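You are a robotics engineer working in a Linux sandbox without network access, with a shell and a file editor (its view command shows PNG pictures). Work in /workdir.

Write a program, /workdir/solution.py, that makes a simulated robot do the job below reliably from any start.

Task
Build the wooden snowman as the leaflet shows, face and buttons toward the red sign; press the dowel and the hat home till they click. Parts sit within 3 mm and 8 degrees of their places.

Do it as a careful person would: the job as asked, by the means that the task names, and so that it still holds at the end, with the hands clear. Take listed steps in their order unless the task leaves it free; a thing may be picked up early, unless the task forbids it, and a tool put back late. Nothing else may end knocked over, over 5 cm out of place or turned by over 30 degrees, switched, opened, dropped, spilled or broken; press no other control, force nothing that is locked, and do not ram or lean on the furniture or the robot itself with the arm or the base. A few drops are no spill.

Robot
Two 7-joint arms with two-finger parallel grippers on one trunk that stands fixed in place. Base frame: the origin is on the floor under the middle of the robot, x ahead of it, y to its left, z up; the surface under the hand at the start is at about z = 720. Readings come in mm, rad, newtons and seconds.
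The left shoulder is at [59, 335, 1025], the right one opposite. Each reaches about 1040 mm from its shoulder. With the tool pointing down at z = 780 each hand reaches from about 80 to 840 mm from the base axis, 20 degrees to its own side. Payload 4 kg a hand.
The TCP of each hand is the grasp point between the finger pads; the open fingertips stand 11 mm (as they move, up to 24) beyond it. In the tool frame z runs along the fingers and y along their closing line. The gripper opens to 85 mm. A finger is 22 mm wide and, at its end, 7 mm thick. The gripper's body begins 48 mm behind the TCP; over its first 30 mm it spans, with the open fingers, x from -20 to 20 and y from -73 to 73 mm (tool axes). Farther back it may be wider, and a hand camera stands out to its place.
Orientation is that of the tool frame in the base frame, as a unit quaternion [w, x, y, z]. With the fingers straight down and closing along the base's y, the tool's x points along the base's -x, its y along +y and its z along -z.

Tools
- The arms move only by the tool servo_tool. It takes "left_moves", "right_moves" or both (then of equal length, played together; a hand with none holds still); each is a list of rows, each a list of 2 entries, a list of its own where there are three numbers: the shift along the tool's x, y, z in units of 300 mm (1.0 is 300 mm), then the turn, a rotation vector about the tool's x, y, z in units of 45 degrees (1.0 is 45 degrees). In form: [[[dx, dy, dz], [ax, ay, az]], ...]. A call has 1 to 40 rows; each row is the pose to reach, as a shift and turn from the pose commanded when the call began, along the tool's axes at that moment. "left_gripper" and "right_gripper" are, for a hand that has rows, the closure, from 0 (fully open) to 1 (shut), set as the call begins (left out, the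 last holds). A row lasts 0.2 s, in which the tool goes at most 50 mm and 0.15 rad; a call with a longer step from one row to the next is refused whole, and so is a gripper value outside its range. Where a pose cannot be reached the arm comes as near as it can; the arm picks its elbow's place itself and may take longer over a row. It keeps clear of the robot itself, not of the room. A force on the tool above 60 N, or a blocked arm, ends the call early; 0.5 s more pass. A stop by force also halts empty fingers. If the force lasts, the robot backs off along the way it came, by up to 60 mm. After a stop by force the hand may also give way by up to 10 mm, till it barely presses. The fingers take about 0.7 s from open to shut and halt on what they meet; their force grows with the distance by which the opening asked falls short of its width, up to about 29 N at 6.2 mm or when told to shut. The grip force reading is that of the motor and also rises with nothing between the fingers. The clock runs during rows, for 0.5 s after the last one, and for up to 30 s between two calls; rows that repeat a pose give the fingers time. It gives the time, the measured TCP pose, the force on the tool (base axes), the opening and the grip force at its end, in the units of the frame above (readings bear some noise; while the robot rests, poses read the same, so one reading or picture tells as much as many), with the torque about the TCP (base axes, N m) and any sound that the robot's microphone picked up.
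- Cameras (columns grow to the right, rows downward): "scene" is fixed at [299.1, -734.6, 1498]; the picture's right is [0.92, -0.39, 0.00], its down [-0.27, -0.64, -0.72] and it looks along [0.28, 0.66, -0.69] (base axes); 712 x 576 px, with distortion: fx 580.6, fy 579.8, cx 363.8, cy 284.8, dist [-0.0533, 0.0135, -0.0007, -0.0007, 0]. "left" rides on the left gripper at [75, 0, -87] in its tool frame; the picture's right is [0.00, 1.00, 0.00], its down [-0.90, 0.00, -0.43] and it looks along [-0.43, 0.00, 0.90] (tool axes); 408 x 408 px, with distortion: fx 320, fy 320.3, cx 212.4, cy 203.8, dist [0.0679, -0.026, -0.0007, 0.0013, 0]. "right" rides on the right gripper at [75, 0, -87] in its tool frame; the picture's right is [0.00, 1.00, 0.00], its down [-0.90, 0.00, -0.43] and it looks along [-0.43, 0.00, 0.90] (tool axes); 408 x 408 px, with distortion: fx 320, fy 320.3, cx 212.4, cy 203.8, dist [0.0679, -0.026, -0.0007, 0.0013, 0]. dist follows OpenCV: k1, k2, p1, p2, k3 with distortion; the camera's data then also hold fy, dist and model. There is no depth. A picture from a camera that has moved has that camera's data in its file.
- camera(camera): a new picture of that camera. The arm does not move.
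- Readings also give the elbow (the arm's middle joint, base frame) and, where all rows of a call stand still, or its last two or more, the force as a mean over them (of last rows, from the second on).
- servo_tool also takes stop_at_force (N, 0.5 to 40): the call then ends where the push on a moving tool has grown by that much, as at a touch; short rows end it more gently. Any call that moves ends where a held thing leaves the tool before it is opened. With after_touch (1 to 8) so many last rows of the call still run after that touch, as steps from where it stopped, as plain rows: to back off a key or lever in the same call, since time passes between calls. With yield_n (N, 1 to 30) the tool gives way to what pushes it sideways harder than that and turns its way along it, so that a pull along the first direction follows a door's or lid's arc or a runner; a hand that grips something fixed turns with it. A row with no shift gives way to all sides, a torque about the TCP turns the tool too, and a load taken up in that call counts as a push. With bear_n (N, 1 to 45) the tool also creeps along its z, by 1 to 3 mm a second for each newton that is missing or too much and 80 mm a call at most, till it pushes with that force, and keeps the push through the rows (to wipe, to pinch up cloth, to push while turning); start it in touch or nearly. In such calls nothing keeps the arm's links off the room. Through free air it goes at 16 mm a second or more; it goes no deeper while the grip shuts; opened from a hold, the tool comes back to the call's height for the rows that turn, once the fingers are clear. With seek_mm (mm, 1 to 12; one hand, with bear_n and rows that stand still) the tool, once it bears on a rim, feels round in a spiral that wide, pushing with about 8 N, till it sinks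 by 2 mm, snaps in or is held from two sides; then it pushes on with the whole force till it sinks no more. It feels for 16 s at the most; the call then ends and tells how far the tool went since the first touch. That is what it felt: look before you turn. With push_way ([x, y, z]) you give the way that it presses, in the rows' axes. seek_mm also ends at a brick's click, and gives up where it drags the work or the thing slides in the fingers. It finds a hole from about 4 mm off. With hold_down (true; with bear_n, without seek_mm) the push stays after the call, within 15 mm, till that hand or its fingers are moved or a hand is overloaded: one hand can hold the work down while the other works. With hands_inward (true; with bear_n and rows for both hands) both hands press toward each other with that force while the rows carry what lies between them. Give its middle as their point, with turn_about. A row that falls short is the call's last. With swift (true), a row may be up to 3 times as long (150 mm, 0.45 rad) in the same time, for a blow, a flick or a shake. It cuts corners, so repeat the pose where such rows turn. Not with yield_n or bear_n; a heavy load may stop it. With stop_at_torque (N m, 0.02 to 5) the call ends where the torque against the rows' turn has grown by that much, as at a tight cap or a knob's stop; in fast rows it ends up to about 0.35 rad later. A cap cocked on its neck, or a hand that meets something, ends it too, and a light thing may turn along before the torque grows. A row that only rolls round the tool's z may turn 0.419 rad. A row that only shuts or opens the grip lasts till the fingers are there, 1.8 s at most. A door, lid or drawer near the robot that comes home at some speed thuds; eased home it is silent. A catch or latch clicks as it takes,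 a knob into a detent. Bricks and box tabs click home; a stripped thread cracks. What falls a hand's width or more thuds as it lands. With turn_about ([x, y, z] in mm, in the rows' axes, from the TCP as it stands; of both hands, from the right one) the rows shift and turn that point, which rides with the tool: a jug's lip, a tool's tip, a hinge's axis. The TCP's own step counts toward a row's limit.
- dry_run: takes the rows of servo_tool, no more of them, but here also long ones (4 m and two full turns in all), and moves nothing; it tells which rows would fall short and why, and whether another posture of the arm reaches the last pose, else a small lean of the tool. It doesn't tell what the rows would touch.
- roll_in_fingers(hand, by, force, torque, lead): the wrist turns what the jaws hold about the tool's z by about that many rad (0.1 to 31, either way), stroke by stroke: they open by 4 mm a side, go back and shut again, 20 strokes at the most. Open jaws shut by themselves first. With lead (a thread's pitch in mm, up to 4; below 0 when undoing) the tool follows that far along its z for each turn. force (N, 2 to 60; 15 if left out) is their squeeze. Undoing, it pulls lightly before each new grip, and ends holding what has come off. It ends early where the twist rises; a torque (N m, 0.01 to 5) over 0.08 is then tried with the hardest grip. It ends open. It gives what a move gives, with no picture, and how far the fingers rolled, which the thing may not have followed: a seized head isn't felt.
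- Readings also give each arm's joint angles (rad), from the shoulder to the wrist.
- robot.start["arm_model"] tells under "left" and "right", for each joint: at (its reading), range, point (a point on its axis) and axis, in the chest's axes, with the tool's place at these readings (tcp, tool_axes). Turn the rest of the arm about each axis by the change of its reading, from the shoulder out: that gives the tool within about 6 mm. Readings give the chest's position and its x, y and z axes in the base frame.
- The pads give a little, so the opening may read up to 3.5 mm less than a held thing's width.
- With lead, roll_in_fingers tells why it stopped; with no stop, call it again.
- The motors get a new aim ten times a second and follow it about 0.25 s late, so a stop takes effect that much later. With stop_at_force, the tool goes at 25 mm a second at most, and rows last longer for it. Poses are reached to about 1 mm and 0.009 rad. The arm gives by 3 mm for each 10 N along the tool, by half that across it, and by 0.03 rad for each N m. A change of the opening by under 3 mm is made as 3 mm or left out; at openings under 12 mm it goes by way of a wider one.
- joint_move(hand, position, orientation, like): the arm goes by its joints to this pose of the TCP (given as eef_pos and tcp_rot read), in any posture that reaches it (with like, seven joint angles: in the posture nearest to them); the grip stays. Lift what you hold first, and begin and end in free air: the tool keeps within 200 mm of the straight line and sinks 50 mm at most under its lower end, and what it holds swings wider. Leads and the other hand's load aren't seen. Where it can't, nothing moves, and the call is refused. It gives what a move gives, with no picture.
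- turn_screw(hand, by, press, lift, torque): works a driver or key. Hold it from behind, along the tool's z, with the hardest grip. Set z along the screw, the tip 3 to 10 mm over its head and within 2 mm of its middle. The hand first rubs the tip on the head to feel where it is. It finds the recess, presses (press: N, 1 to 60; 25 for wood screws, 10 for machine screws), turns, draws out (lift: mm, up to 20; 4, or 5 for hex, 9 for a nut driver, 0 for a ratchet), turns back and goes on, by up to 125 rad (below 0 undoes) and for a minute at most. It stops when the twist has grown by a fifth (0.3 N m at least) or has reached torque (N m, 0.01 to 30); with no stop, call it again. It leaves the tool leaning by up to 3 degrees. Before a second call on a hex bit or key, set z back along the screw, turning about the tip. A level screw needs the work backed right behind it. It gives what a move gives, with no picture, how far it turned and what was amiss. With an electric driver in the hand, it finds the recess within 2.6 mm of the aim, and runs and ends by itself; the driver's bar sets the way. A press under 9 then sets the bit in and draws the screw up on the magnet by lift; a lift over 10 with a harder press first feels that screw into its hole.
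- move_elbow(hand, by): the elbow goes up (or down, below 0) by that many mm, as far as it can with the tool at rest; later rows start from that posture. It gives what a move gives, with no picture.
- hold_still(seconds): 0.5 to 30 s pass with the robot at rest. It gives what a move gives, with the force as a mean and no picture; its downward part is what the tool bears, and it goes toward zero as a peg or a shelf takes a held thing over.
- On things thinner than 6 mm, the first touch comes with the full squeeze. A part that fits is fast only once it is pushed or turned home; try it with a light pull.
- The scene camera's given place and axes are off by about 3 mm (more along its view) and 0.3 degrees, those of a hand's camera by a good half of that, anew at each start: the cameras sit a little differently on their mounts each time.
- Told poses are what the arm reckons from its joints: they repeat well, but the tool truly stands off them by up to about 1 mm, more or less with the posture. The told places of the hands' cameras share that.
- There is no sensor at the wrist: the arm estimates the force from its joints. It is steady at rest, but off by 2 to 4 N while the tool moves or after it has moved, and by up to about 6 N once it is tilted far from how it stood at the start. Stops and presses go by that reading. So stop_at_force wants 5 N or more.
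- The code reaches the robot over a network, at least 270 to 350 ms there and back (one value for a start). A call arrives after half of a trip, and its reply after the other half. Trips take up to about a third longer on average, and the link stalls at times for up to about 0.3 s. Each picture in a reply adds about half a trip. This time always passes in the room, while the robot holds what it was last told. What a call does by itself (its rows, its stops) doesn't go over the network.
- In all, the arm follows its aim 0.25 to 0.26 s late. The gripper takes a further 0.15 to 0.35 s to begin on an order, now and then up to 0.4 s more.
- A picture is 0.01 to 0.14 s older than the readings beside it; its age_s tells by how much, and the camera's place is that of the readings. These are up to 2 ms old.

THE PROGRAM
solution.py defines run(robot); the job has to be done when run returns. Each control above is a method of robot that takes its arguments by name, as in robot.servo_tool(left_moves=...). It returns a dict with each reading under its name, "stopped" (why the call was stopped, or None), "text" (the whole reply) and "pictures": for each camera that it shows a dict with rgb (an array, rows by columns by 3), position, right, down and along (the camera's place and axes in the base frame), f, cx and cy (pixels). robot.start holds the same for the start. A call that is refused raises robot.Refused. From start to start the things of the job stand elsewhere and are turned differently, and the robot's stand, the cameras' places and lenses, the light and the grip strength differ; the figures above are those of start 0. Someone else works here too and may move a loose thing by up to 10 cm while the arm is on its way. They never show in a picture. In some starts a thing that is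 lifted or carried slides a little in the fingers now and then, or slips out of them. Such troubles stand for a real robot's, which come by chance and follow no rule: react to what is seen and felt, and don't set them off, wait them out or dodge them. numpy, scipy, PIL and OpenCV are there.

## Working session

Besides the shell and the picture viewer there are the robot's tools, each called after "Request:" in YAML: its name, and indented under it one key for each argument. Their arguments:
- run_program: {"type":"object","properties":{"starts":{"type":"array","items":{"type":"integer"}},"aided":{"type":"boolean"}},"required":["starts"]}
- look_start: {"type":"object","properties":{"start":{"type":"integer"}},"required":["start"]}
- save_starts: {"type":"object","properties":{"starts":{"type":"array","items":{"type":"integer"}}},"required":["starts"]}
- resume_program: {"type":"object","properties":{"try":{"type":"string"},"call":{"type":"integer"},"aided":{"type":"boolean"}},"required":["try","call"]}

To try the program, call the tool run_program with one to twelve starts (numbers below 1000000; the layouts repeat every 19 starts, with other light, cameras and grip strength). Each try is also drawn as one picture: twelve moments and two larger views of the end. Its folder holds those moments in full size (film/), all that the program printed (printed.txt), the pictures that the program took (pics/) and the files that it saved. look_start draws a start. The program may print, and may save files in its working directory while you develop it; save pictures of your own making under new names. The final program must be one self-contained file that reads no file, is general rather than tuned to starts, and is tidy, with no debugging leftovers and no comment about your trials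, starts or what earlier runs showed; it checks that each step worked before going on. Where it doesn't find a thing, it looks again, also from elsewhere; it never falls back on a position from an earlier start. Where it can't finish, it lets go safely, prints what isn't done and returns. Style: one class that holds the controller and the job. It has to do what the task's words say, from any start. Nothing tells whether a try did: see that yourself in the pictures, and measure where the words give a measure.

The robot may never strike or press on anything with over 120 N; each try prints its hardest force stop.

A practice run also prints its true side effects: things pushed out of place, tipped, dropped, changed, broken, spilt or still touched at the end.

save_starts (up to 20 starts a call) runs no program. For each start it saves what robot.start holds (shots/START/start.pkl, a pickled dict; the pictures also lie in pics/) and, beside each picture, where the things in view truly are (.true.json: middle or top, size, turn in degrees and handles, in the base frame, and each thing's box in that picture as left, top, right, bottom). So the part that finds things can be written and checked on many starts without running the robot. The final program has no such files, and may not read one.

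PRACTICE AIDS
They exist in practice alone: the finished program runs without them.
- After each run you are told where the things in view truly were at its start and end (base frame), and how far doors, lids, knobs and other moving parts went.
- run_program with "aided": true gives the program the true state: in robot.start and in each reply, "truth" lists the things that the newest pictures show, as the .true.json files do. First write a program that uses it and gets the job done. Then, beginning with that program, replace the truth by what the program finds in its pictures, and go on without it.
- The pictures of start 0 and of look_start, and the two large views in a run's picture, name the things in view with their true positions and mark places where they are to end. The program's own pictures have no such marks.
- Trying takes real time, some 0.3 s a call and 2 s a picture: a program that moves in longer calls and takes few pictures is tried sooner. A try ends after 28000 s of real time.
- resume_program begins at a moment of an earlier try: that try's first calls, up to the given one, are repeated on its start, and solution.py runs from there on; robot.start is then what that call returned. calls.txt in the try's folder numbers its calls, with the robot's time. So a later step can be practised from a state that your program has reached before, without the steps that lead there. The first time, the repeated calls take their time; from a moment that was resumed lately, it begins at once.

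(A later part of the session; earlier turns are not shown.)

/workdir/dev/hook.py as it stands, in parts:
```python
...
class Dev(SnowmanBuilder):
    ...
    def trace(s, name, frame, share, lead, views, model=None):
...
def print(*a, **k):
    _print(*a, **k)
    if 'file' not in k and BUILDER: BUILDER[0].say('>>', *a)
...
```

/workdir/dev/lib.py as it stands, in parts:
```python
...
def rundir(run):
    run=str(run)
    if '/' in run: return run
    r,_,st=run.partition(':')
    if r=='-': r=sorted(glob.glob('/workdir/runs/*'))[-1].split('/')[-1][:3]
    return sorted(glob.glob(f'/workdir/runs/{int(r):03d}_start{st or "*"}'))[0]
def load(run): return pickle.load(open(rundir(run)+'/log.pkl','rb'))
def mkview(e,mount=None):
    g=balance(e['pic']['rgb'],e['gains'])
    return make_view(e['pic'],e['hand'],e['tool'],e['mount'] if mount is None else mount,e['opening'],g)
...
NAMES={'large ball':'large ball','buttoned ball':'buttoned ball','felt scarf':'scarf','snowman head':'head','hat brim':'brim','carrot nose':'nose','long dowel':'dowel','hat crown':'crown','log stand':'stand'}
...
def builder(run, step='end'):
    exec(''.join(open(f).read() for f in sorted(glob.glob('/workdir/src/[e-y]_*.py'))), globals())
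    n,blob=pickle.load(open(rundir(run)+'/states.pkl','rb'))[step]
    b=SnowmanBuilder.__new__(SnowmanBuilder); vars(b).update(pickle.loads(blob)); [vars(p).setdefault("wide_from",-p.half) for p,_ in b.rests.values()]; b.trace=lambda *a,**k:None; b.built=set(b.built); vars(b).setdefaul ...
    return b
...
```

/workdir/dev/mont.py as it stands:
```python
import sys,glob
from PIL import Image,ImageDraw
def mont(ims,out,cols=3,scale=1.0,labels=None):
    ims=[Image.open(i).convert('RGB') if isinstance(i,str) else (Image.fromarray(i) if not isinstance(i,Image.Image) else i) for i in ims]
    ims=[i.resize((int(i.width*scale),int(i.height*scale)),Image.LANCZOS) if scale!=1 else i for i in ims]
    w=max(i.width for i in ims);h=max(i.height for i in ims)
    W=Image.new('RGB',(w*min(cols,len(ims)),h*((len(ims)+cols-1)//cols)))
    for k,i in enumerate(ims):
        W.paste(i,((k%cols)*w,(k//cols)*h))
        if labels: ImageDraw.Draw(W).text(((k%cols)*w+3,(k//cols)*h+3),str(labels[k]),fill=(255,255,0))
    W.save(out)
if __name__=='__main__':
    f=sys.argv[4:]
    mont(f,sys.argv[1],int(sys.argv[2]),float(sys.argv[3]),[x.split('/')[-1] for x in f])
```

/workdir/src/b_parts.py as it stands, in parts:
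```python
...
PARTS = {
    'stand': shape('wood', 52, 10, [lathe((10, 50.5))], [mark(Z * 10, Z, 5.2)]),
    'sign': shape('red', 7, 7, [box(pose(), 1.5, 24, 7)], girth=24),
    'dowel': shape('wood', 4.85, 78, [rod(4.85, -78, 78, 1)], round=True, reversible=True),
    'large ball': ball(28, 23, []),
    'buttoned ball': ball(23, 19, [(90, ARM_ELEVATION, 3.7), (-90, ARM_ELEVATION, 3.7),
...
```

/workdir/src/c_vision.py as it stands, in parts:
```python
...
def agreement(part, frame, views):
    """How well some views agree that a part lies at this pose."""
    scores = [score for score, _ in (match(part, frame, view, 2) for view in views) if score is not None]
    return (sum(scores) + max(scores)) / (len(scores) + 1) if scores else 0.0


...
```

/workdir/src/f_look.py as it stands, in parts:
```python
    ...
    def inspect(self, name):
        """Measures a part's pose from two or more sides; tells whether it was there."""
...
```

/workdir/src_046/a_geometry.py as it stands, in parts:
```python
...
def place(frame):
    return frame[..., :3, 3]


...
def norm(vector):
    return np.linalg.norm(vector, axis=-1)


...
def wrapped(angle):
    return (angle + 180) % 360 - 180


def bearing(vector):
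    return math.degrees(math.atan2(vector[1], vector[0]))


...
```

```bash
cd /workdir; cat > dev/t_insp.py <<'E'
# t_insp.py names runs... : replays logged inspections with the present code
exec(open('/workdir/dev/lib.py').read())
import re
names=sys.argv[1].split(',')
for d in [x for r in sys.argv[2:] for x in ([rundir(r)] if ':' in r else sorted(glob.glob(f'/workdir/runs/0{r}_*')))]:
    L=load(d); txt=open(d+'/trace.txt').read(); b=builder(d,'end')
    nv={int(m.group(1)):int(m.group(2)) for m in re.finditer(r'\[(\d+) \d+s\] inspect [a-z ]+ [lr] (\d) ',txt)}
    for i,e in enumerate(L):
        if nv.get(e['n'])!=1 or not any(n in e['fits'][0][0] for n in names): continue
        seq=[e]
        while i+len(seq)<len(L) and nv.get(L[i+len(seq)]['n'])==len(seq)+1: seq.append(L[i+len(seq)])
        name=e['fits'][0][0]; b.where=dict(e['where']); b.built=set(e['built']); V=iter([mkview(x) for x in seq]); b.look=lambda *a,**k: next(V)
        got=[]; b.trace=lambda n,f,s,l,v: got.append((f,s,agreement(PARTS[n],f,v)))
        t=time.time()
        try: ok=b.inspect(name)
        except StopIteration: ok='more'
        T,s,ag=got[-1]
        if ok is True: T=b.where[name]
        tn={v:k for k,v in NAMES.items()}.get(name,'twig arm')
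        tt=sorted([x for x in seq[-1]['truth'] if x['name']==tn],key=lambda x:norm(np.array(x['centre'])-place(T)))
        old=seq[-1]['fits'][0]
        err=f"err {norm(place(T)-tt[0]['centre']):.1f} old {norm(place(old[1])-tt[0]['centre']):.1f} yaw {wrapped(bearing(T[:3,2])-tt[0]['yaw']):.0f} tilt {math.degrees(math.acos(min(1,abs(T[2,0])))):.0f}/{tt[0]['tilt']}" if tt else ''
        print(d[-11:],seq[-1]['n'],name,'M' if T[2,3]>790 else '',ok,f"s {s:.2f} old {old[2]:.2f} ag {ag:.2f}",err,f'{time.time()-t:.1f}s',flush=True)
E
python dev/t_insp.py twig 46 42:27 42:37 42:38 > v/insp.txt; grep -v " M " v/insp.txt; grep " M " v/insp.txt | awk '{print $6,$8,$10,$14,$16,$18,$20}' | sort | head -150 | column -c 200
```

```text
046_start39 413 left twig  True s 0.82 old 0.85 ag 0.88 err 1.1 old 1.3 yaw -0 tilt 0/0 1.4s
046_start39 471 right twig  True s 0.85 old 0.88 ag 0.90 err 0.9 old 1.0 yaw -0 tilt 0/0 1.3s
046_start40 437 left twig  True s 0.82 old 0.81 ag 0.87 err 1.2 old 1.4 yaw -0 tilt 0/0 1.3s
046_start40 495 right twig  True s 0.81 old 0.80 ag 0.91 err 1.2 old 1.3 yaw -0 tilt 0/0 1.3s
046_start41 476 left twig  True s 0.83 old 0.85 ag 0.92 err 0.4 old 0.7 yaw 0 tilt 0/0 1.3s
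046_start41 536 right twig  True s 0.81 old 0.84 ag 0.87 err 1.0 old 0.9 yaw -0 tilt 20/0 1.2s
046_start42 461 left twig  True s 0.92 old 0.92 ag 0.91 err 0.9 old 0.9 yaw 0 tilt 0/0 1.4s
046_start42 519 right twig  True s 0.80 old 0.89 ag 0.89 err 2.3 old 2.2 yaw -0 tilt 19/0 1.4s
046_start43 476 left twig  True s 0.82 old 0.83 ag 0.90 err 1.9 old 1.9 yaw 0 tilt 0/0 1.4s
046_start43 536 right twig  True s 0.84 old 0.86 ag 0.89 err 0.5 old 0.8 yaw -0 tilt 0/0 1.4s
046_start44 462 left twig  True s 0.85 old 0.87 ag 0.89 err 2.0 old 2.2 yaw -0 tilt 0/0 1.3s
046_start44 518 right twig  True s 0.78 old 0.78 ag 0.88 err 0.4 old 0.9 yaw 0 tilt 0/0 1.4s
046_start45 548 left twig  True s 0.84 old 0.84 ag 0.91 err 0.6 old 1.2 yaw -0 tilt 0/0 1.4s
046_start45 614 right twig  True s 0.82 old 0.82 ag 0.90 err 1.4 old 1.5 yaw -0 tilt 0/0 1.4s
046_start45 697 right twig  True s 0.82 old 0.82 ag 0.91 err 1.6 old 1.7 yaw -0 tilt 0/0 1.3s
046_start45 731 right twig  True s 0.86 old 0.87 ag 0.92 err 1.8 old 1.8 yaw -0 tilt 0/0 1.3s
046_start46 455 left twig  False s 0.00 old 0.62 ag 0.39 err 180.3 old 193.6 yaw 92 tilt 27/60 0.4s
046_start46 473 left twig  True s 0.91 old 0.83 ag 0.92 err 0.6 old 0.4 yaw 0 tilt 54/60 1.3s
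046_start46 529 right twig  True s 0.87 old 0.87 ag 0.90 err 1.0 old 1.3 yaw 0 tilt 0/0 1.4s
046_start47 486 left twig  True s 0.76 old 0.76 ag 0.88 err 0.8 old 1.6 yaw 0 tilt 0/0 1.4s
046_start47 545 right twig  True s 0.75 old 0.80 ag 0.89 err 1.0 old 1.0 yaw -0 tilt 16/0 1.5s
046_start47 626 right twig  False s 0.45 old 0.39 ag 0.58 err 92.2 old 69.9 yaw -128 tilt 87/25 1.4s
046_start47 632 right twig  False s 0.00 old 0.39 ag 0.05 err 111.1 old 177.5 yaw -100 tilt 65/37 1.5s
046_start47 651 right twig  True s 0.80 old 0.57 ag 0.65 err 1.0 old 7.8 yaw 0 tilt 30/37 1.4s
046_start47 657 right twig  True s 0.87 old 0.47 ag 0.68 err 1.4 old 15.1 yaw 0 tilt 31/37 1.4s
046_start47 677 right twig  True s 0.80 old 0.57 ag 0.65 err 1.5 old 8.1 yaw -1 tilt 30/37 1.4s
046_start47 683 right twig  True s 0.85 old 0.62 ag 0.61 err 0.5 old 6.6 yaw 0 tilt 32/37 1.3s
046_start47 702 right twig  True s 0.80 old 0.58 ag 0.66 err 2.3 old 7.7 yaw -1 tilt 33/37 1.3s
046_start47 708 right twig  True s 0.86 old 0.62 ag 0.62 err 1.1 old 5.6 yaw 0 tilt 30/37 1.3s
046_start47 727 right twig  False s 0.37 old 0.35 ag 0.50 err 92.0 old 126.0 yaw -72 tilt 89/25 1.3s
046_start47 734 right twig  False s 0.42 old 0.40 ag 0.51 err 96.2 old 101.8 yaw 70 tilt 36/25 1.3s
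046_start47 752 right twig  True s 0.79 old 0.55 ag 0.66 err 1.8 old 7.9 yaw -1 tilt 32/37 1.4s
046_start48 440 left twig  True s 0.85 old 0.87 ag 0.91 err 0.8 old 1.6 yaw -0 tilt 0/0 1.4s
046_start48 497 right twig  True s 0.78 old 0.82 ag 0.89 err 0.5 old 0.7 yaw -0 tilt 0/0 1.4s
046_start50 431 left twig  True s 0.87 old 0.86 ag 0.89 err 0.7 old 0.7 yaw -0 tilt 0/0 1.5s
046_start50 489 right twig  True s 0.77 old 0.80 ag 0.91 err 1.1 old 1.1 yaw -0 tilt 0/0 1.4s
042_start27 434 left twig  True s 0.83 old 0.71 ag 0.87 err 2.0 old 1.8 yaw -173 tilt 44/68 1.4s
042_start27 443 left twig  True s 0.84 old 0.64 ag 0.90 err 2.0 old 3.6 yaw 1 tilt 73/68 1.4s
042_start27 463 left twig  True s 0.88 old 0.77 ag 0.91 err 2.1 old 0.7 yaw -180 tilt 52/68 1.5s
042_start27 479 left twig  True s 0.91 old 0.75 ag 0.94 err 0.4 old 0.3 yaw 1 tilt 65/68 1.4s
042_start27 509 left twig  True s 0.74 old 0.75 ag 0.89 err 1.0 old 0.7 yaw 0 tilt 0/9 1.3s
042_start27 536 left twig  True s 0.85 old 0.88 ag 0.88 err 0.3 old 0.5 yaw 0 tilt 0/0 1.3s
042_start27 562 left twig  True s 0.86 old 0.85 ag 0.89 err 0.4 old 0.4 yaw 1 tilt 0/0 1.3s
042_start27 588 left twig  True s 0.87 old 0.87 ag 0.88 err 0.8 old 0.8 yaw 0 tilt 0/0 1.3s
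042_start37 530 left twig  True s 0.90 old 0.91 ag 0.88 err 0.6 old 0.6 yaw -1 tilt 0/0 1.3s
042_start37 565 left twig  True s 0.84 old 0.87 ag 0.76 err 1.1 old 0.8 yaw 0 tilt 30/31 1.4s
042_start37 571 left twig  True s 0.81 old 0.85 ag 0.74 err 0.7 old 0.3 yaw 0 tilt 31/31 1.5s
042_start37 579 left twig  True s 0.83 old 0.88 ag 0.80 err 0.9 old 1.2 yaw -0 tilt 31/31 1.5s
042_start37 585 left twig  True s 0.83 old 0.62 ag 0.72 err 1.2 old 5.1 yaw 0 tilt 30/31 1.5s
042_start37 605 left twig  False s 0.56 old 0.48 ag 0.65 err 163.6 old 163.3 yaw 175 tilt 50/31 1.5s
042_start37 612 left twig  True s 0.65 old 0.55 ag 0.65 err 164.9 old 165.2 yaw 175 tilt 39/31 1.5s
042_start37 632 left twig  True s 0.84 old 0.45 ag 0.76 err 1.0 old 29.6 yaw 0 tilt 30/31 1.4s
042_start37 638 left twig  True s 0.84 old 0.40 ag 0.78 err 1.0 old 59.0 yaw -0 tilt 31/31 1.5s
042_start37 657 left twig  True s 0.83 old 0.55 ag 0.76 err 0.8 old 8.5 yaw 0 tilt 31/31 1.5s
042_start38 407 left twig  True s 0.83 old 0.86 ag 0.91 err 0.4 old 0.6 yaw 0 tilt 0/0 1.4s
042_start38 441 left twig  True s 0.75 old 0.76 ag 0.90 err 1.0 old 1.4 yaw -0 tilt 0/0 1.3s
042_start38 469 left twig  True s 0.76 old 0.76 ag 0.90 err 0.8 old 0.8 yaw 0 tilt 0/0 1.3s
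042_start38 497 left twig  True s 0.78 old 0.78 ag 0.90 err 0.3 old 0.2 yaw 0 tilt 0/0 1.3s
042_start38 524 left twig  True s 0.76 old 0.77 ag 0.91 err 0.7 old 0.7 yaw 0 tilt 0/0 1.4s
042_start38 552 left twig  True s 0.80 old 0.80 ag 0.91 err 0.8 old 1.7 yaw -0 tilt 0/0 1.4s
042_start38 580 left twig  True s 0.79 old 0.83 ag 0.90 err 0.9 old 1.1 yaw -0 tilt 0/0 1.4sbash: column: command not found
```

```bash
cd /workdir && wc -l src/*.py && cat src/a_geometry.py src/b_parts.py
```

```text
   235 src/a_geometry.py
   194 src/b_parts.py
   401 src/c_vision.py
   285 src/e_motion.py
   226 src/f_look.py
   593 src/g_job.py
     4 src/z_run.py
  1938 total
"""Builds the wooden snowman of the leaflet with two arms and their hand cameras.

Lengths are in mm and angles in degrees, joint angles apart. A pose is a 4 x 4 matrix in the base frame.
Every part has its z along its bore or peg and goes home along its -z; its x is the snowman's front.
"""
import contextlib
import itertools
import math
from types import SimpleNamespace as Record

import cv2
import numpy as np
from scipy.spatial.transform import Rotation

HANDS = ('left', 'right')
OTHER = {'left': 'right', 'right': 'left'}
SIDE = {'left': 1, 'right': -1}
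X, Y, Z = np.eye(3)


# ---------------------------------------------------------------- poses

def pose(at=(0, 0, 0), axes=np.eye(3)):
    result = np.eye(4)
    result[:3, :3], result[:3, 3] = axes, at
    return result


def turn(vector):
    """The pose of a turn by a rotation vector."""
    return pose(axes=Rotation.from_rotvec(vector, degrees=True).as_matrix())


def turn_of(frame):
    return Rotation.from_matrix(frame[..., :3, :3]).as_rotvec(degrees=True)


def place(frame):
    return frame[..., :3, 3]


def inverse(frame):
    return pose(-frame[:3, :3].T @ place(frame), frame[:3, :3].T)


def carried(frame, points):
    """Points given in a frame, or in each of several, as seen from outside it."""
    return points @ np.swapaxes(frame[..., :3, :3], -1, -2) + place(frame)[..., None, :]


def moved(frame, by):
    return pose(by) @ frame


def raised(frame, height):
    return moved(frame, Z * max(0, height - place(frame)[2]))


def turned(frame, vector, about=None):
    about = place(frame) if about is None else about
    return pose(about) @ turn(vector) @ pose(-about) @ frame


def norm(vector):
    return np.linalg.norm(vector, axis=-1)


def unit(vector):
    return vector / (norm(vector)[..., None] + 1e-12)


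def wrapped(angle):
    return (angle + 180) % 360 - 180


def bearing(vector):
    return math.degrees(math.atan2(vector[1], vector[0]))


def heading(azimuth, elevation=0):
    a, e = math.radians(azimuth), math.radians(elevation)
    return np.array([math.cos(a) * math.cos(e), math.sin(a) * math.cos(e), math.sin(e)])


def swing(start, end):
    """The rotation vector of the shortest turn from one direction to another."""
    axis = np.cross(start, end)
    return unit(axis) * math.degrees(math.atan2(norm(axis), start @ end))


def along(at, z_axis, x_near=X):
    """The pose at a point with this z axis and its x axis as near as can be to x_near."""
    z_axis = unit(np.asarray(z_axis, float))
    y_axis = np.cross(z_axis, x_near)
    y_axis = unit(y_axis if norm(y_axis) > 1e-6 else np.cross(z_axis, Y))
    return pose(at, np.column_stack([np.cross(y_axis, z_axis), y_axis, z_axis]))


def line(start, end, step, laps=0):
    """Tool poses on a straight way, in steps that one row can make, with so many added rolls about the fingers."""
    lean = swing(start[:3, 2], end[:3, 2])
    roll = turn_of(inverse(turned(start, lean)) @ end)[2] + 360 * laps
    shift = place(end) - place(start)
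    count = max(1, math.ceil(norm(shift) / step), math.ceil(math.hypot(norm(lean), roll) / min(8, 1 + step / 3)))
    return [moved(turned(start, lean * k), shift * k) @ turn(Z * roll * k) for k in np.arange(1, count + 1) / count]


def viewpoint(target, distance, axes, rise=8):
    """The tool pose with these axes whose camera has a point so far off, so many degrees over the picture's middle."""
    ray = turn(Y * rise)[:3, :3] @ CAMERA_WAY
    return pose(target - axes @ (CAMERA_AT + ray * distance), axes)


DOWN = turn(Y * 180)


def tool(at, azimuth=0, tilt=0, roll=0):
    """A tool pose whose fingers lean toward an azimuth; its camera is below at roll 0 and on top at 180."""
    return pose(at) @ turn(Z * azimuth) @ turn(Y * -tilt) @ DOWN @ turn(Z * roll)


# ---------------------------------------------------------------- arm and gripper

FULL_OPENING = 85.0
CAMERA_AT = np.array([75.0, 0, -87])
CAMERA_WAY = unit(np.array([-0.43, 0, 0.903]))
EASY_JOINTS = np.array([-0.3, 0.55, -0.65, 1.45, 0.35, 1.33, 0])


def arm_of(model, chest):
    axes = unit(np.array(model['axis']) @ chest[:3, :3].T)
    cross = np.array([np.cross(np.eye(3), axis) for axis in axes])
    at_tool = chest @ pose(model['tcp'], Rotation.from_matrix(np.array(model['tool_axes']).T).as_matrix())
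    return Record(zero=np.array(model['at']), limits=np.array(model['range']), axes=axes, cross=cross,
                  points=carried(chest, np.array(model['point'])), tool=at_tool)


def forward(arm, joints):
    """The tool's pose, and a point on each joint's axis with its direction, for one posture or many."""
    batch = joints.shape[:-1]
    rotation, offset = np.broadcast_to(np.eye(3), batch + (3, 3)), np.zeros(batch + (3,))
    points, axes = np.empty(batch + (7, 3)), np.empty(batch + (7, 3))
    for i in range(7):
        points[..., i, :] = rotation @ arm.points[i] + offset
        axes[..., i, :] = rotation @ arm.axes[i]
        angle = (joints[..., i] - arm.zero[i])[..., None, None]
        cross = arm.cross[i]
        rotation = rotation @ (np.eye(3) + np.sin(angle) * cross + (1 - np.cos(angle)) * (cross @ cross))
        offset = points[..., i, :] - rotation @ arm.points[i]
    frame = np.zeros(batch + (4, 4))
    frame[..., :3, :3], frame[..., :3, 3], frame[..., 3, 3] = rotation, offset, 1
    return frame @ arm.tool, points, axes


def jacobian(frame, points, axes, length):
    levers = np.cross(axes, place(frame)[..., None, :] - points) / length
    return np.swapaxes(np.concatenate([levers, axes], -1), -1, -2)


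def joint_step(arm, joints, goal, pull=0.0):
    """The least change of the joints toward a pose, drawn toward an easy posture by pull; and the miss."""
    frame, points, axes = forward(arm, joints)
    rotation = goal[..., :3, :3] @ np.swapaxes(frame[..., :3, :3], -1, -2)
    miss = np.concatenate([(place(goal) - place(frame)) / 300, np.radians(turn_of(rotation))], -1)
    jac = jacobian(frame, points, axes, 300)
    flipped = np.swapaxes(jac, -1, -2)
    solver = flipped @ np.linalg.inv(jac @ flipped + 1e-4 * np.eye(6))
    drift = (pull * (EASY_JOINTS - joints) * [1, 1, 1, 1, 0.2, 1, 0])[..., None]
    change = (solver @ (miss[..., None] - jac @ drift) + drift)[..., 0]
    return change * np.minimum(1, 0.3 / (abs(change).max(-1, keepdims=True) + 1e-9)), norm(miss)


def joint_room(arm, joints):
    """How far the nearest joint is from its limit, the straight elbow counting as one."""
    room = np.minimum(joints - arm.limits[:, 0], arm.limits[:, 1] - joints).min(-1)
    return np.minimum(room, joints[..., 3] - 0.3)


def cramp(room):
    """The cost of working with so little room for the joints."""
    return 200 * np.maximum(0.4 - room, 0)


def postures(arm, goals):
    """An easy posture for each of the tool poses, and the room that its joints have (below 0: out of reach)."""
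    goals = np.array(goals)
    joints = np.tile(EASY_JOINTS, (len(goals), 1))
    for _ in range(12):
        frame = forward(arm, joints)[0]
        roll = turn_of(np.swapaxes(frame[:, :3, :3], 1, 2) @ goals[:, :3, :3])[:, 2]
        joints[:, 6] += np.radians(roll) * np.sign(arm.axes[6] @ arm.tool[:3, 2])
        joints += joint_step(arm, joints, goals)[0]
    for pull in [0.25] * 25 + [0] * 5:
        change, miss = joint_step(arm, joints, goals, pull)
        joints += change
    joints = np.radians(wrapped(np.degrees(joints)))
    return joints, np.where(miss < 2e-3, joint_room(arm, joints), -1)


def followed(arm, joints, path):
    """The postures by which the servo follows a path, or None where it cannot."""
    result, least = [], min(0.03, joint_room(arm, joints) - 0.01)
    for goal in path:
        for _ in range(3):
            change, miss = joint_step(arm, joints, goal)
            joints = joints + change
        if miss > 5e-3 or joint_room(arm, joints) < least:
            return None
        result.append(joints)
    return np.array(result)


def fingertip(opening):
    """How far the fingertips stand beyond the TCP."""
    return math.sqrt(57.5 ** 2 - (opening / 2 - 5.7) ** 2) - 32.8


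def gripper_balls(opening):
    """Balls (x, y, z, radius) in the tool frame that cover the fingers, the gripper, its camera and the wrist."""
    tip, half = fingertip(opening), opening / 2
    balls = [(0, 0, -69, 20), (0, 0, -110, 42), (0, 0, -150, 46), (-45, 0, -115, 16), (75, 0, -87, 22),
             (55, 0, -108, 16), (0, 0, -200, 46), (0, 0, -250, 46), (0, 0, -305, 52)]
    for side in (1, -1):
        balls += [(x, side * (half + 3.5), tip - back, 3.5) for x in (-7.5, 0, 7.5) for back in (3.5, 14, 25)]
        balls += [(0, side * (half + 13), tip - 44, 14), (0, side * (half / 2 + 26), -42, 18),
                  (0, side * (50 + half / 10), -62, 20), (0, side * 25, -69, 20), (45, side * 22, -162, 27)]
    return np.array(balls)


def arm_balls(arm, joints, in_tool):
    """The balls that cover the hand, with what it holds, and the forearm in each posture."""
    frame, points, _ = forward(arm, joints)
    share = np.linspace(0.15, 1, 6)[:, None]
    forearm = points[..., 5:6, :] * (1 - share) + points[..., 3:4, :] * share
    return np.concatenate([carried(frame, in_tool[:, :3]), forearm], -2), np.r_[in_tool[:, 3], [52] * len(share)]


# ---------------------------------------------------------------- the kit's parts

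RING = np.array([heading(a) for a in np.arange(0, 360, 7.5)])
TABLE, BOARD, LEAFLET_SLANT = 720.0, 726.0, 26.0
ARM_ELEVATION, TAILS, TAILS_WIDTH = 25.0, -145.0, 20.5
SIGN_AT = pose((44, 0, 17))


def lathe(*profile):
    """Points of a convex body of revolution with these (z, radius) rings."""
    return np.concatenate([RING * radius + Z * z for z, radius in profile])


def rod(radius, start, end, chamfer):
    return lathe((start, radius - chamfer), (start + chamfer, radius), (end - chamfer, radius),
                 (end, radius - chamfer))


def box(frame, *half):
    return carried(frame, np.array(list(itertools.product((-1, 1), repeat=3))) * half)


def mark(at, normal, radius):
    """A round dark place on a surface: a hole or a dot of paint."""
    return Record(frame=along(at, normal), radius=radius)


def dot(ball_radius, azimuth, elevation, radius):
    way = heading(azimuth, elevation)
    return mark(way * math.sqrt(ball_radius ** 2 - radius ** 2), way, radius)


def bore(half, radius):
    return [mark(Z * half, Z, radius), mark(-Z * half, -Z, radius)]


def shape(colour, radius, half, solids, marks=(), **traits):
    """A part's model. girth bounds it about its axis from wide_from on; raised is its middle's height on its rest;
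    a soft part is held at a width, a round one may sit at any turn about its axis, a reversible one either way up.
    It counts as seen when the share `sure` of its outline fits."""
    usual = dict(girth=radius, wide_from=-half, width=2 * radius, raised=None, soft=False, round=False,
                 reversible=False, shown=(-math.inf, math.inf), sure=0.5)
    return Record(colour=colour, radius=radius, half=half, solids=solids, marks=marks, **{**usual, **traits})


def ball(radius, half, dots):
    rings = [(z, math.sqrt(radius ** 2 - z ** 2)) for z in half * np.sin(np.linspace(-1, 1, 17)) / math.sin(1)]
    return shape('white', radius, half, [lathe(*rings)], bore(half, 5.65) + [dot(radius, *spot) for spot in dots],
                 round=not dots, reversible=not dots)


def twig():
    branches = [carried(along(Z * 19, (0, side * 10.5, 8)), rod(1.9, 0, 13.2, 0.4)) for side in (1, -1)]
    return shape('brown', 3.25, 32, [rod(3.25, -32.3, 31.3, 0.8)] + branches, girth=11, wide_from=17, raised=16,
                 sure=0.65)


def scarf():
    ring = lathe(*[(4 * math.sin(a), 20 * math.cos(a)) for a in np.linspace(-1.3, 1.3, 11)])
    tails = [box(turn(Z * (TAILS + a)) @ pose(X * 22), 8, 3.5, 2) for a in (13, -13)]
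    return shape('red', 20, 4, [ring] + tails, bore(4, 5.5), soft=True, width=36.5)


def cut(part, low, high):
    """The stretch of a part that shows between two places on its axis."""
    solids = [np.clip(solid, (-math.inf, -math.inf, low), (math.inf, math.inf, high)) for solid in part.solids]
    return Record(**{**vars(part), 'solids': solids, 'shown': (low + 0.1, high - 0.1)})


def squashed(part, way, width):
    """A soft part as it looks when it is squeezed to a width along a direction of its own."""
    squeeze = pose(axes=np.eye(3) + (width / (2 * part.radius) - 1) * np.outer(way, way))
    return Record(**{**vars(part), 'solids': [carried(squeeze, solid) for solid in part.solids],
                     'marks': [Record(frame=squeeze @ spot.frame, radius=spot.radius) for spot in part.marks]})


PARTS = {
    'stand': shape('wood', 52, 10, [lathe((10, 50.5))], [mark(Z * 10, Z, 5.2)]),
    'sign': shape('red', 7, 7, [box(pose(), 1.5, 24, 7)], girth=24),
    'dowel': shape('wood', 4.85, 78, [rod(4.85, -78, 78, 1)], round=True, reversible=True),
    'large ball': ball(28, 23, []),
    'buttoned ball': ball(23, 19, [(90, ARM_ELEVATION, 3.7), (-90, ARM_ELEVATION, 3.7),
                                   (0, 24, 2.5), (0, 0, 2.5), (0, -24, 2.5)]),
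    'scarf': scarf(),
    'head': ball(19, 16, [(0, 0, 3.5), (24, 25, 2.0), (-24, 25, 2.0), (37, -20, 1.3), (-37, -20, 1.3),
                          (19, -32, 1.3), (-19, -32, 1.3), (0, -35, 1.3)]),
    'brim': shape('dark', 23, 2.5, [rod(23, -2.5, 2.5, 0.5)], bore(2.5, 6), raised=11.5, round=True, reversible=True),
    'crown': shape('dark', 14.8, 13, [rod(14.5, -13, 13, 1), rod(14.8, -13, -6, 0.2)], round=True, sure=0.62),
    'nose': shape('orange', 5.5, 20, [lathe((-8.3, 5.5), (4.5, 5.5), (20.5, 1.5)), rod(3.2, -19.4, -7, 0.8)],
                  raised=16, sure=0.7),
    'left twig': twig(),
    'right twig': twig(),
}
STANDING_DOWEL, DOWEL_TOP = cut(PARTS['dowel'], -48, 80), cut(PARTS['dowel'], 58, 80)

# The leaflet's steps: the height of each stacked part over the stand's middle, and for each plugged part its host,
# the direction of its socket and how far its middle lies from the host's.
STACKED = {'dowel': 74, 'large ball': 33, 'buttoned ball': 75, 'scarf': 98, 'head': 118, 'brim': 136.5, 'crown': 152}
PLUGGED = {'nose': ('head', heading(0), 27), 'left twig': ('buttoned ball', heading(-90, ARM_ELEVATION), 40),
           'right twig': ('buttoned ball', heading(90, ARM_ELEVATION), 40)}
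STEPS = [*STACKED, *PLUGGED]
HOSTS = {**dict.fromkeys(STACKED, 'dowel'), 'dowel': 'stand', **{name: entry[0] for name, entry in PLUGGED.items()}}
PRESSED, FACING, TWIGS = ('dowel', 'crown'), ('buttoned ball', 'scarf', 'head'), ('left twig', 'right twig')
SOCKET_DEPTH = 13.0

# How far a part that has a front may be turned before it is set right.
LEEWAY = {'buttoned ball': 2.5, 'scarf': 4, 'head': 3}

# What the kit's parts rest on at first, as cylinders along each part: radius, half length and height of the middle.
RESTS = {'dowel': (12.5, 15, 15), 'brim': (18, 4.5, 4.5), 'nose': (11, 18, 8), **dict.fromkeys(TWIGS, (8, 27, 10))}


def distance_from(part, frame, points):
    """How far points lie outside the cylinders, or the ball, that hold a part."""
    local = (points - place(frame)) @ frame[:3, :3]
    out, up = norm(local[..., :2]), local[..., 2]
    gap = np.minimum(*(np.hypot(np.maximum(out - radius, 0), up - np.clip(up, low, part.half))
                       for radius, low in ((part.radius, -part.half), (part.girth, part.wide_from))))
    return np.maximum(gap, norm(local) - part.radius) if part.colour == 'white' else gap


def balls_of(part, frame):
    """Balls (x, y, z, radius) that cover a part."""
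    size = min(part.girth, part.half)
    centres = RING[::6] * (part.girth - size) if part.girth > part.half else \
        np.outer(np.linspace(-1, 1, 9) * (part.half - size), Z)
    return np.column_stack([carried(frame, centres), np.full(len(centres), size)])


def solids_of(part, frame):
    return [carried(frame, solid) for solid in part.solids]


def underside(part, frame):
    """The height of a part's lowest point."""
    return min(solid[:, 2].min() for solid in solids_of(part, frame))


def restings(name):
    """The ways in which a part may rest over the origin, the usual one first: (model, poses)."""
    part = PARTS[name]
    standing = [pose(Z * (BOARD + part.half))]

    def lying(height, yaws, slope=0):
        return [along(Z * (BOARD + height), heading(yaw, slope), Z) for yaw in yaws]
    if name in PLUGGED:
        leaning = [frame for slope in (-33, 33) for frame in lying(part.raised, range(0, 360, 10), slope)]
        return [(part, lying(height, range(0, 360, 10))) for height in (part.raised, part.radius)] + [(part, leaning)]
    return {'dowel': [(STANDING_DOWEL, standing), (part, lying(part.radius, range(0, 180, 4)))],
            'scarf': [(part, [standing[0] @ turn(Z * yaw) for yaw in range(0, 360, 15)])],
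            'brim': [(part, [pose(Z * (BOARD + PARTS['brim'].raised))]), (part, standing)],
            'crown': [(part, standing), (part, lying(part.radius, range(0, 180, 15)))]}.get(name, [(part, standing)])


def righted(name, frame):
    """Of the poses in which a part looks the same, the one whose z, or for a plugged part whose x, is most up."""
    if name == 'nose' or name in ('dowel', 'crown') and abs(frame[2, 2]) < 0.5:
        return along(place(frame), frame[:3, 2], Z)
    if name in PLUGGED:
        return frame if frame[2, 0] > 0 else frame @ turn(Z * 180)
    if frame[2, 2] < 0 and (PARTS[name].reversible or name == 'scarf'):
        return frame @ turn(heading(TAILS) * 180)
    return frame


def holds(name, on_rest, under_head):
    """The ways to take a part: (pose of the fingertips' middle in its frame, how far short of it they may stay, cost).

    A plugged part is taken with a corner of the fingertips between the posts of its rest. The nose shoots out of
    a grip on its cone, so it goes into the head only from the board, where the pads can lie flat on its thick end.
    Under the head the scarf is taken by its tails."""
    def by_corner(at, below, tilt, roll, azimuth=0):
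        return along((-below, 0, at), X, -Z) @ tool((0, 0, 0), azimuth, tilt, roll) @ pose(X * (11 if roll else -11))
    if name == 'nose':
        flat = [] if on_rest else [(by_corner(19.5, 4.5, tilt, 0), 1.5, 5 - tilt) for tilt in (0, 5)]
        return flat + [(by_corner(-6, 4.5, 45, roll, azimuth), 1.5, 20) for roll in (0, 180) for azimuth in (0, 180)]
    if name in TWIGS:
        return [(by_corner(6.3 - 3.5 * math.tan(math.radians(tilt)), 3.5, tilt, 180), 2.5, abs(tilt - 62))
                for tilt in (57, 62, 66)] + [(by_corner(4, 3.5, 0, roll), 2.5, 20) for roll in (0, 180)]
    if under_head:
        return [(tool(heading(TAILS) * 22.5 - Z * 2.5, TAILS + 180, tilt, roll) @ pose(X * (-11 if roll else 11)), 1,
                 tilt + roll / 10) for tilt in (10, 17, 25, 35) for roll in (0, 180)]
    azimuths, aside = range(0, 360, 15), 5 if name in ('scarf', 'brim') else 0
    ways = [(0, tilt, 10) for tilt in range(0, 181, 15)]
    if name == 'scarf':
        azimuths = [TAILS + a + b for a in (0, 180) for b in range(-30, 31, 10)]
        ways = [(0, tilt, 10) for tilt in (0, 5, 10, 15)]
    elif name == 'dowel':
        ways = [(66, tilt, 10) for tilt in (0, 15, 30)] + [(-20, 60, 16), (-20, 75, 13), (-20, 90, 10)]
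    return [(tool(Z * at, azimuth, tilt, roll) @ pose((np.sign(tilt) * (aside if roll else -aside), 0, 12)), spare,
             0.3 * min(tilt, 180 - tilt) + 10 * (roll == 0))
            for azimuth in azimuths for at, tilt, spare in ways for roll in (180, 0)]
```

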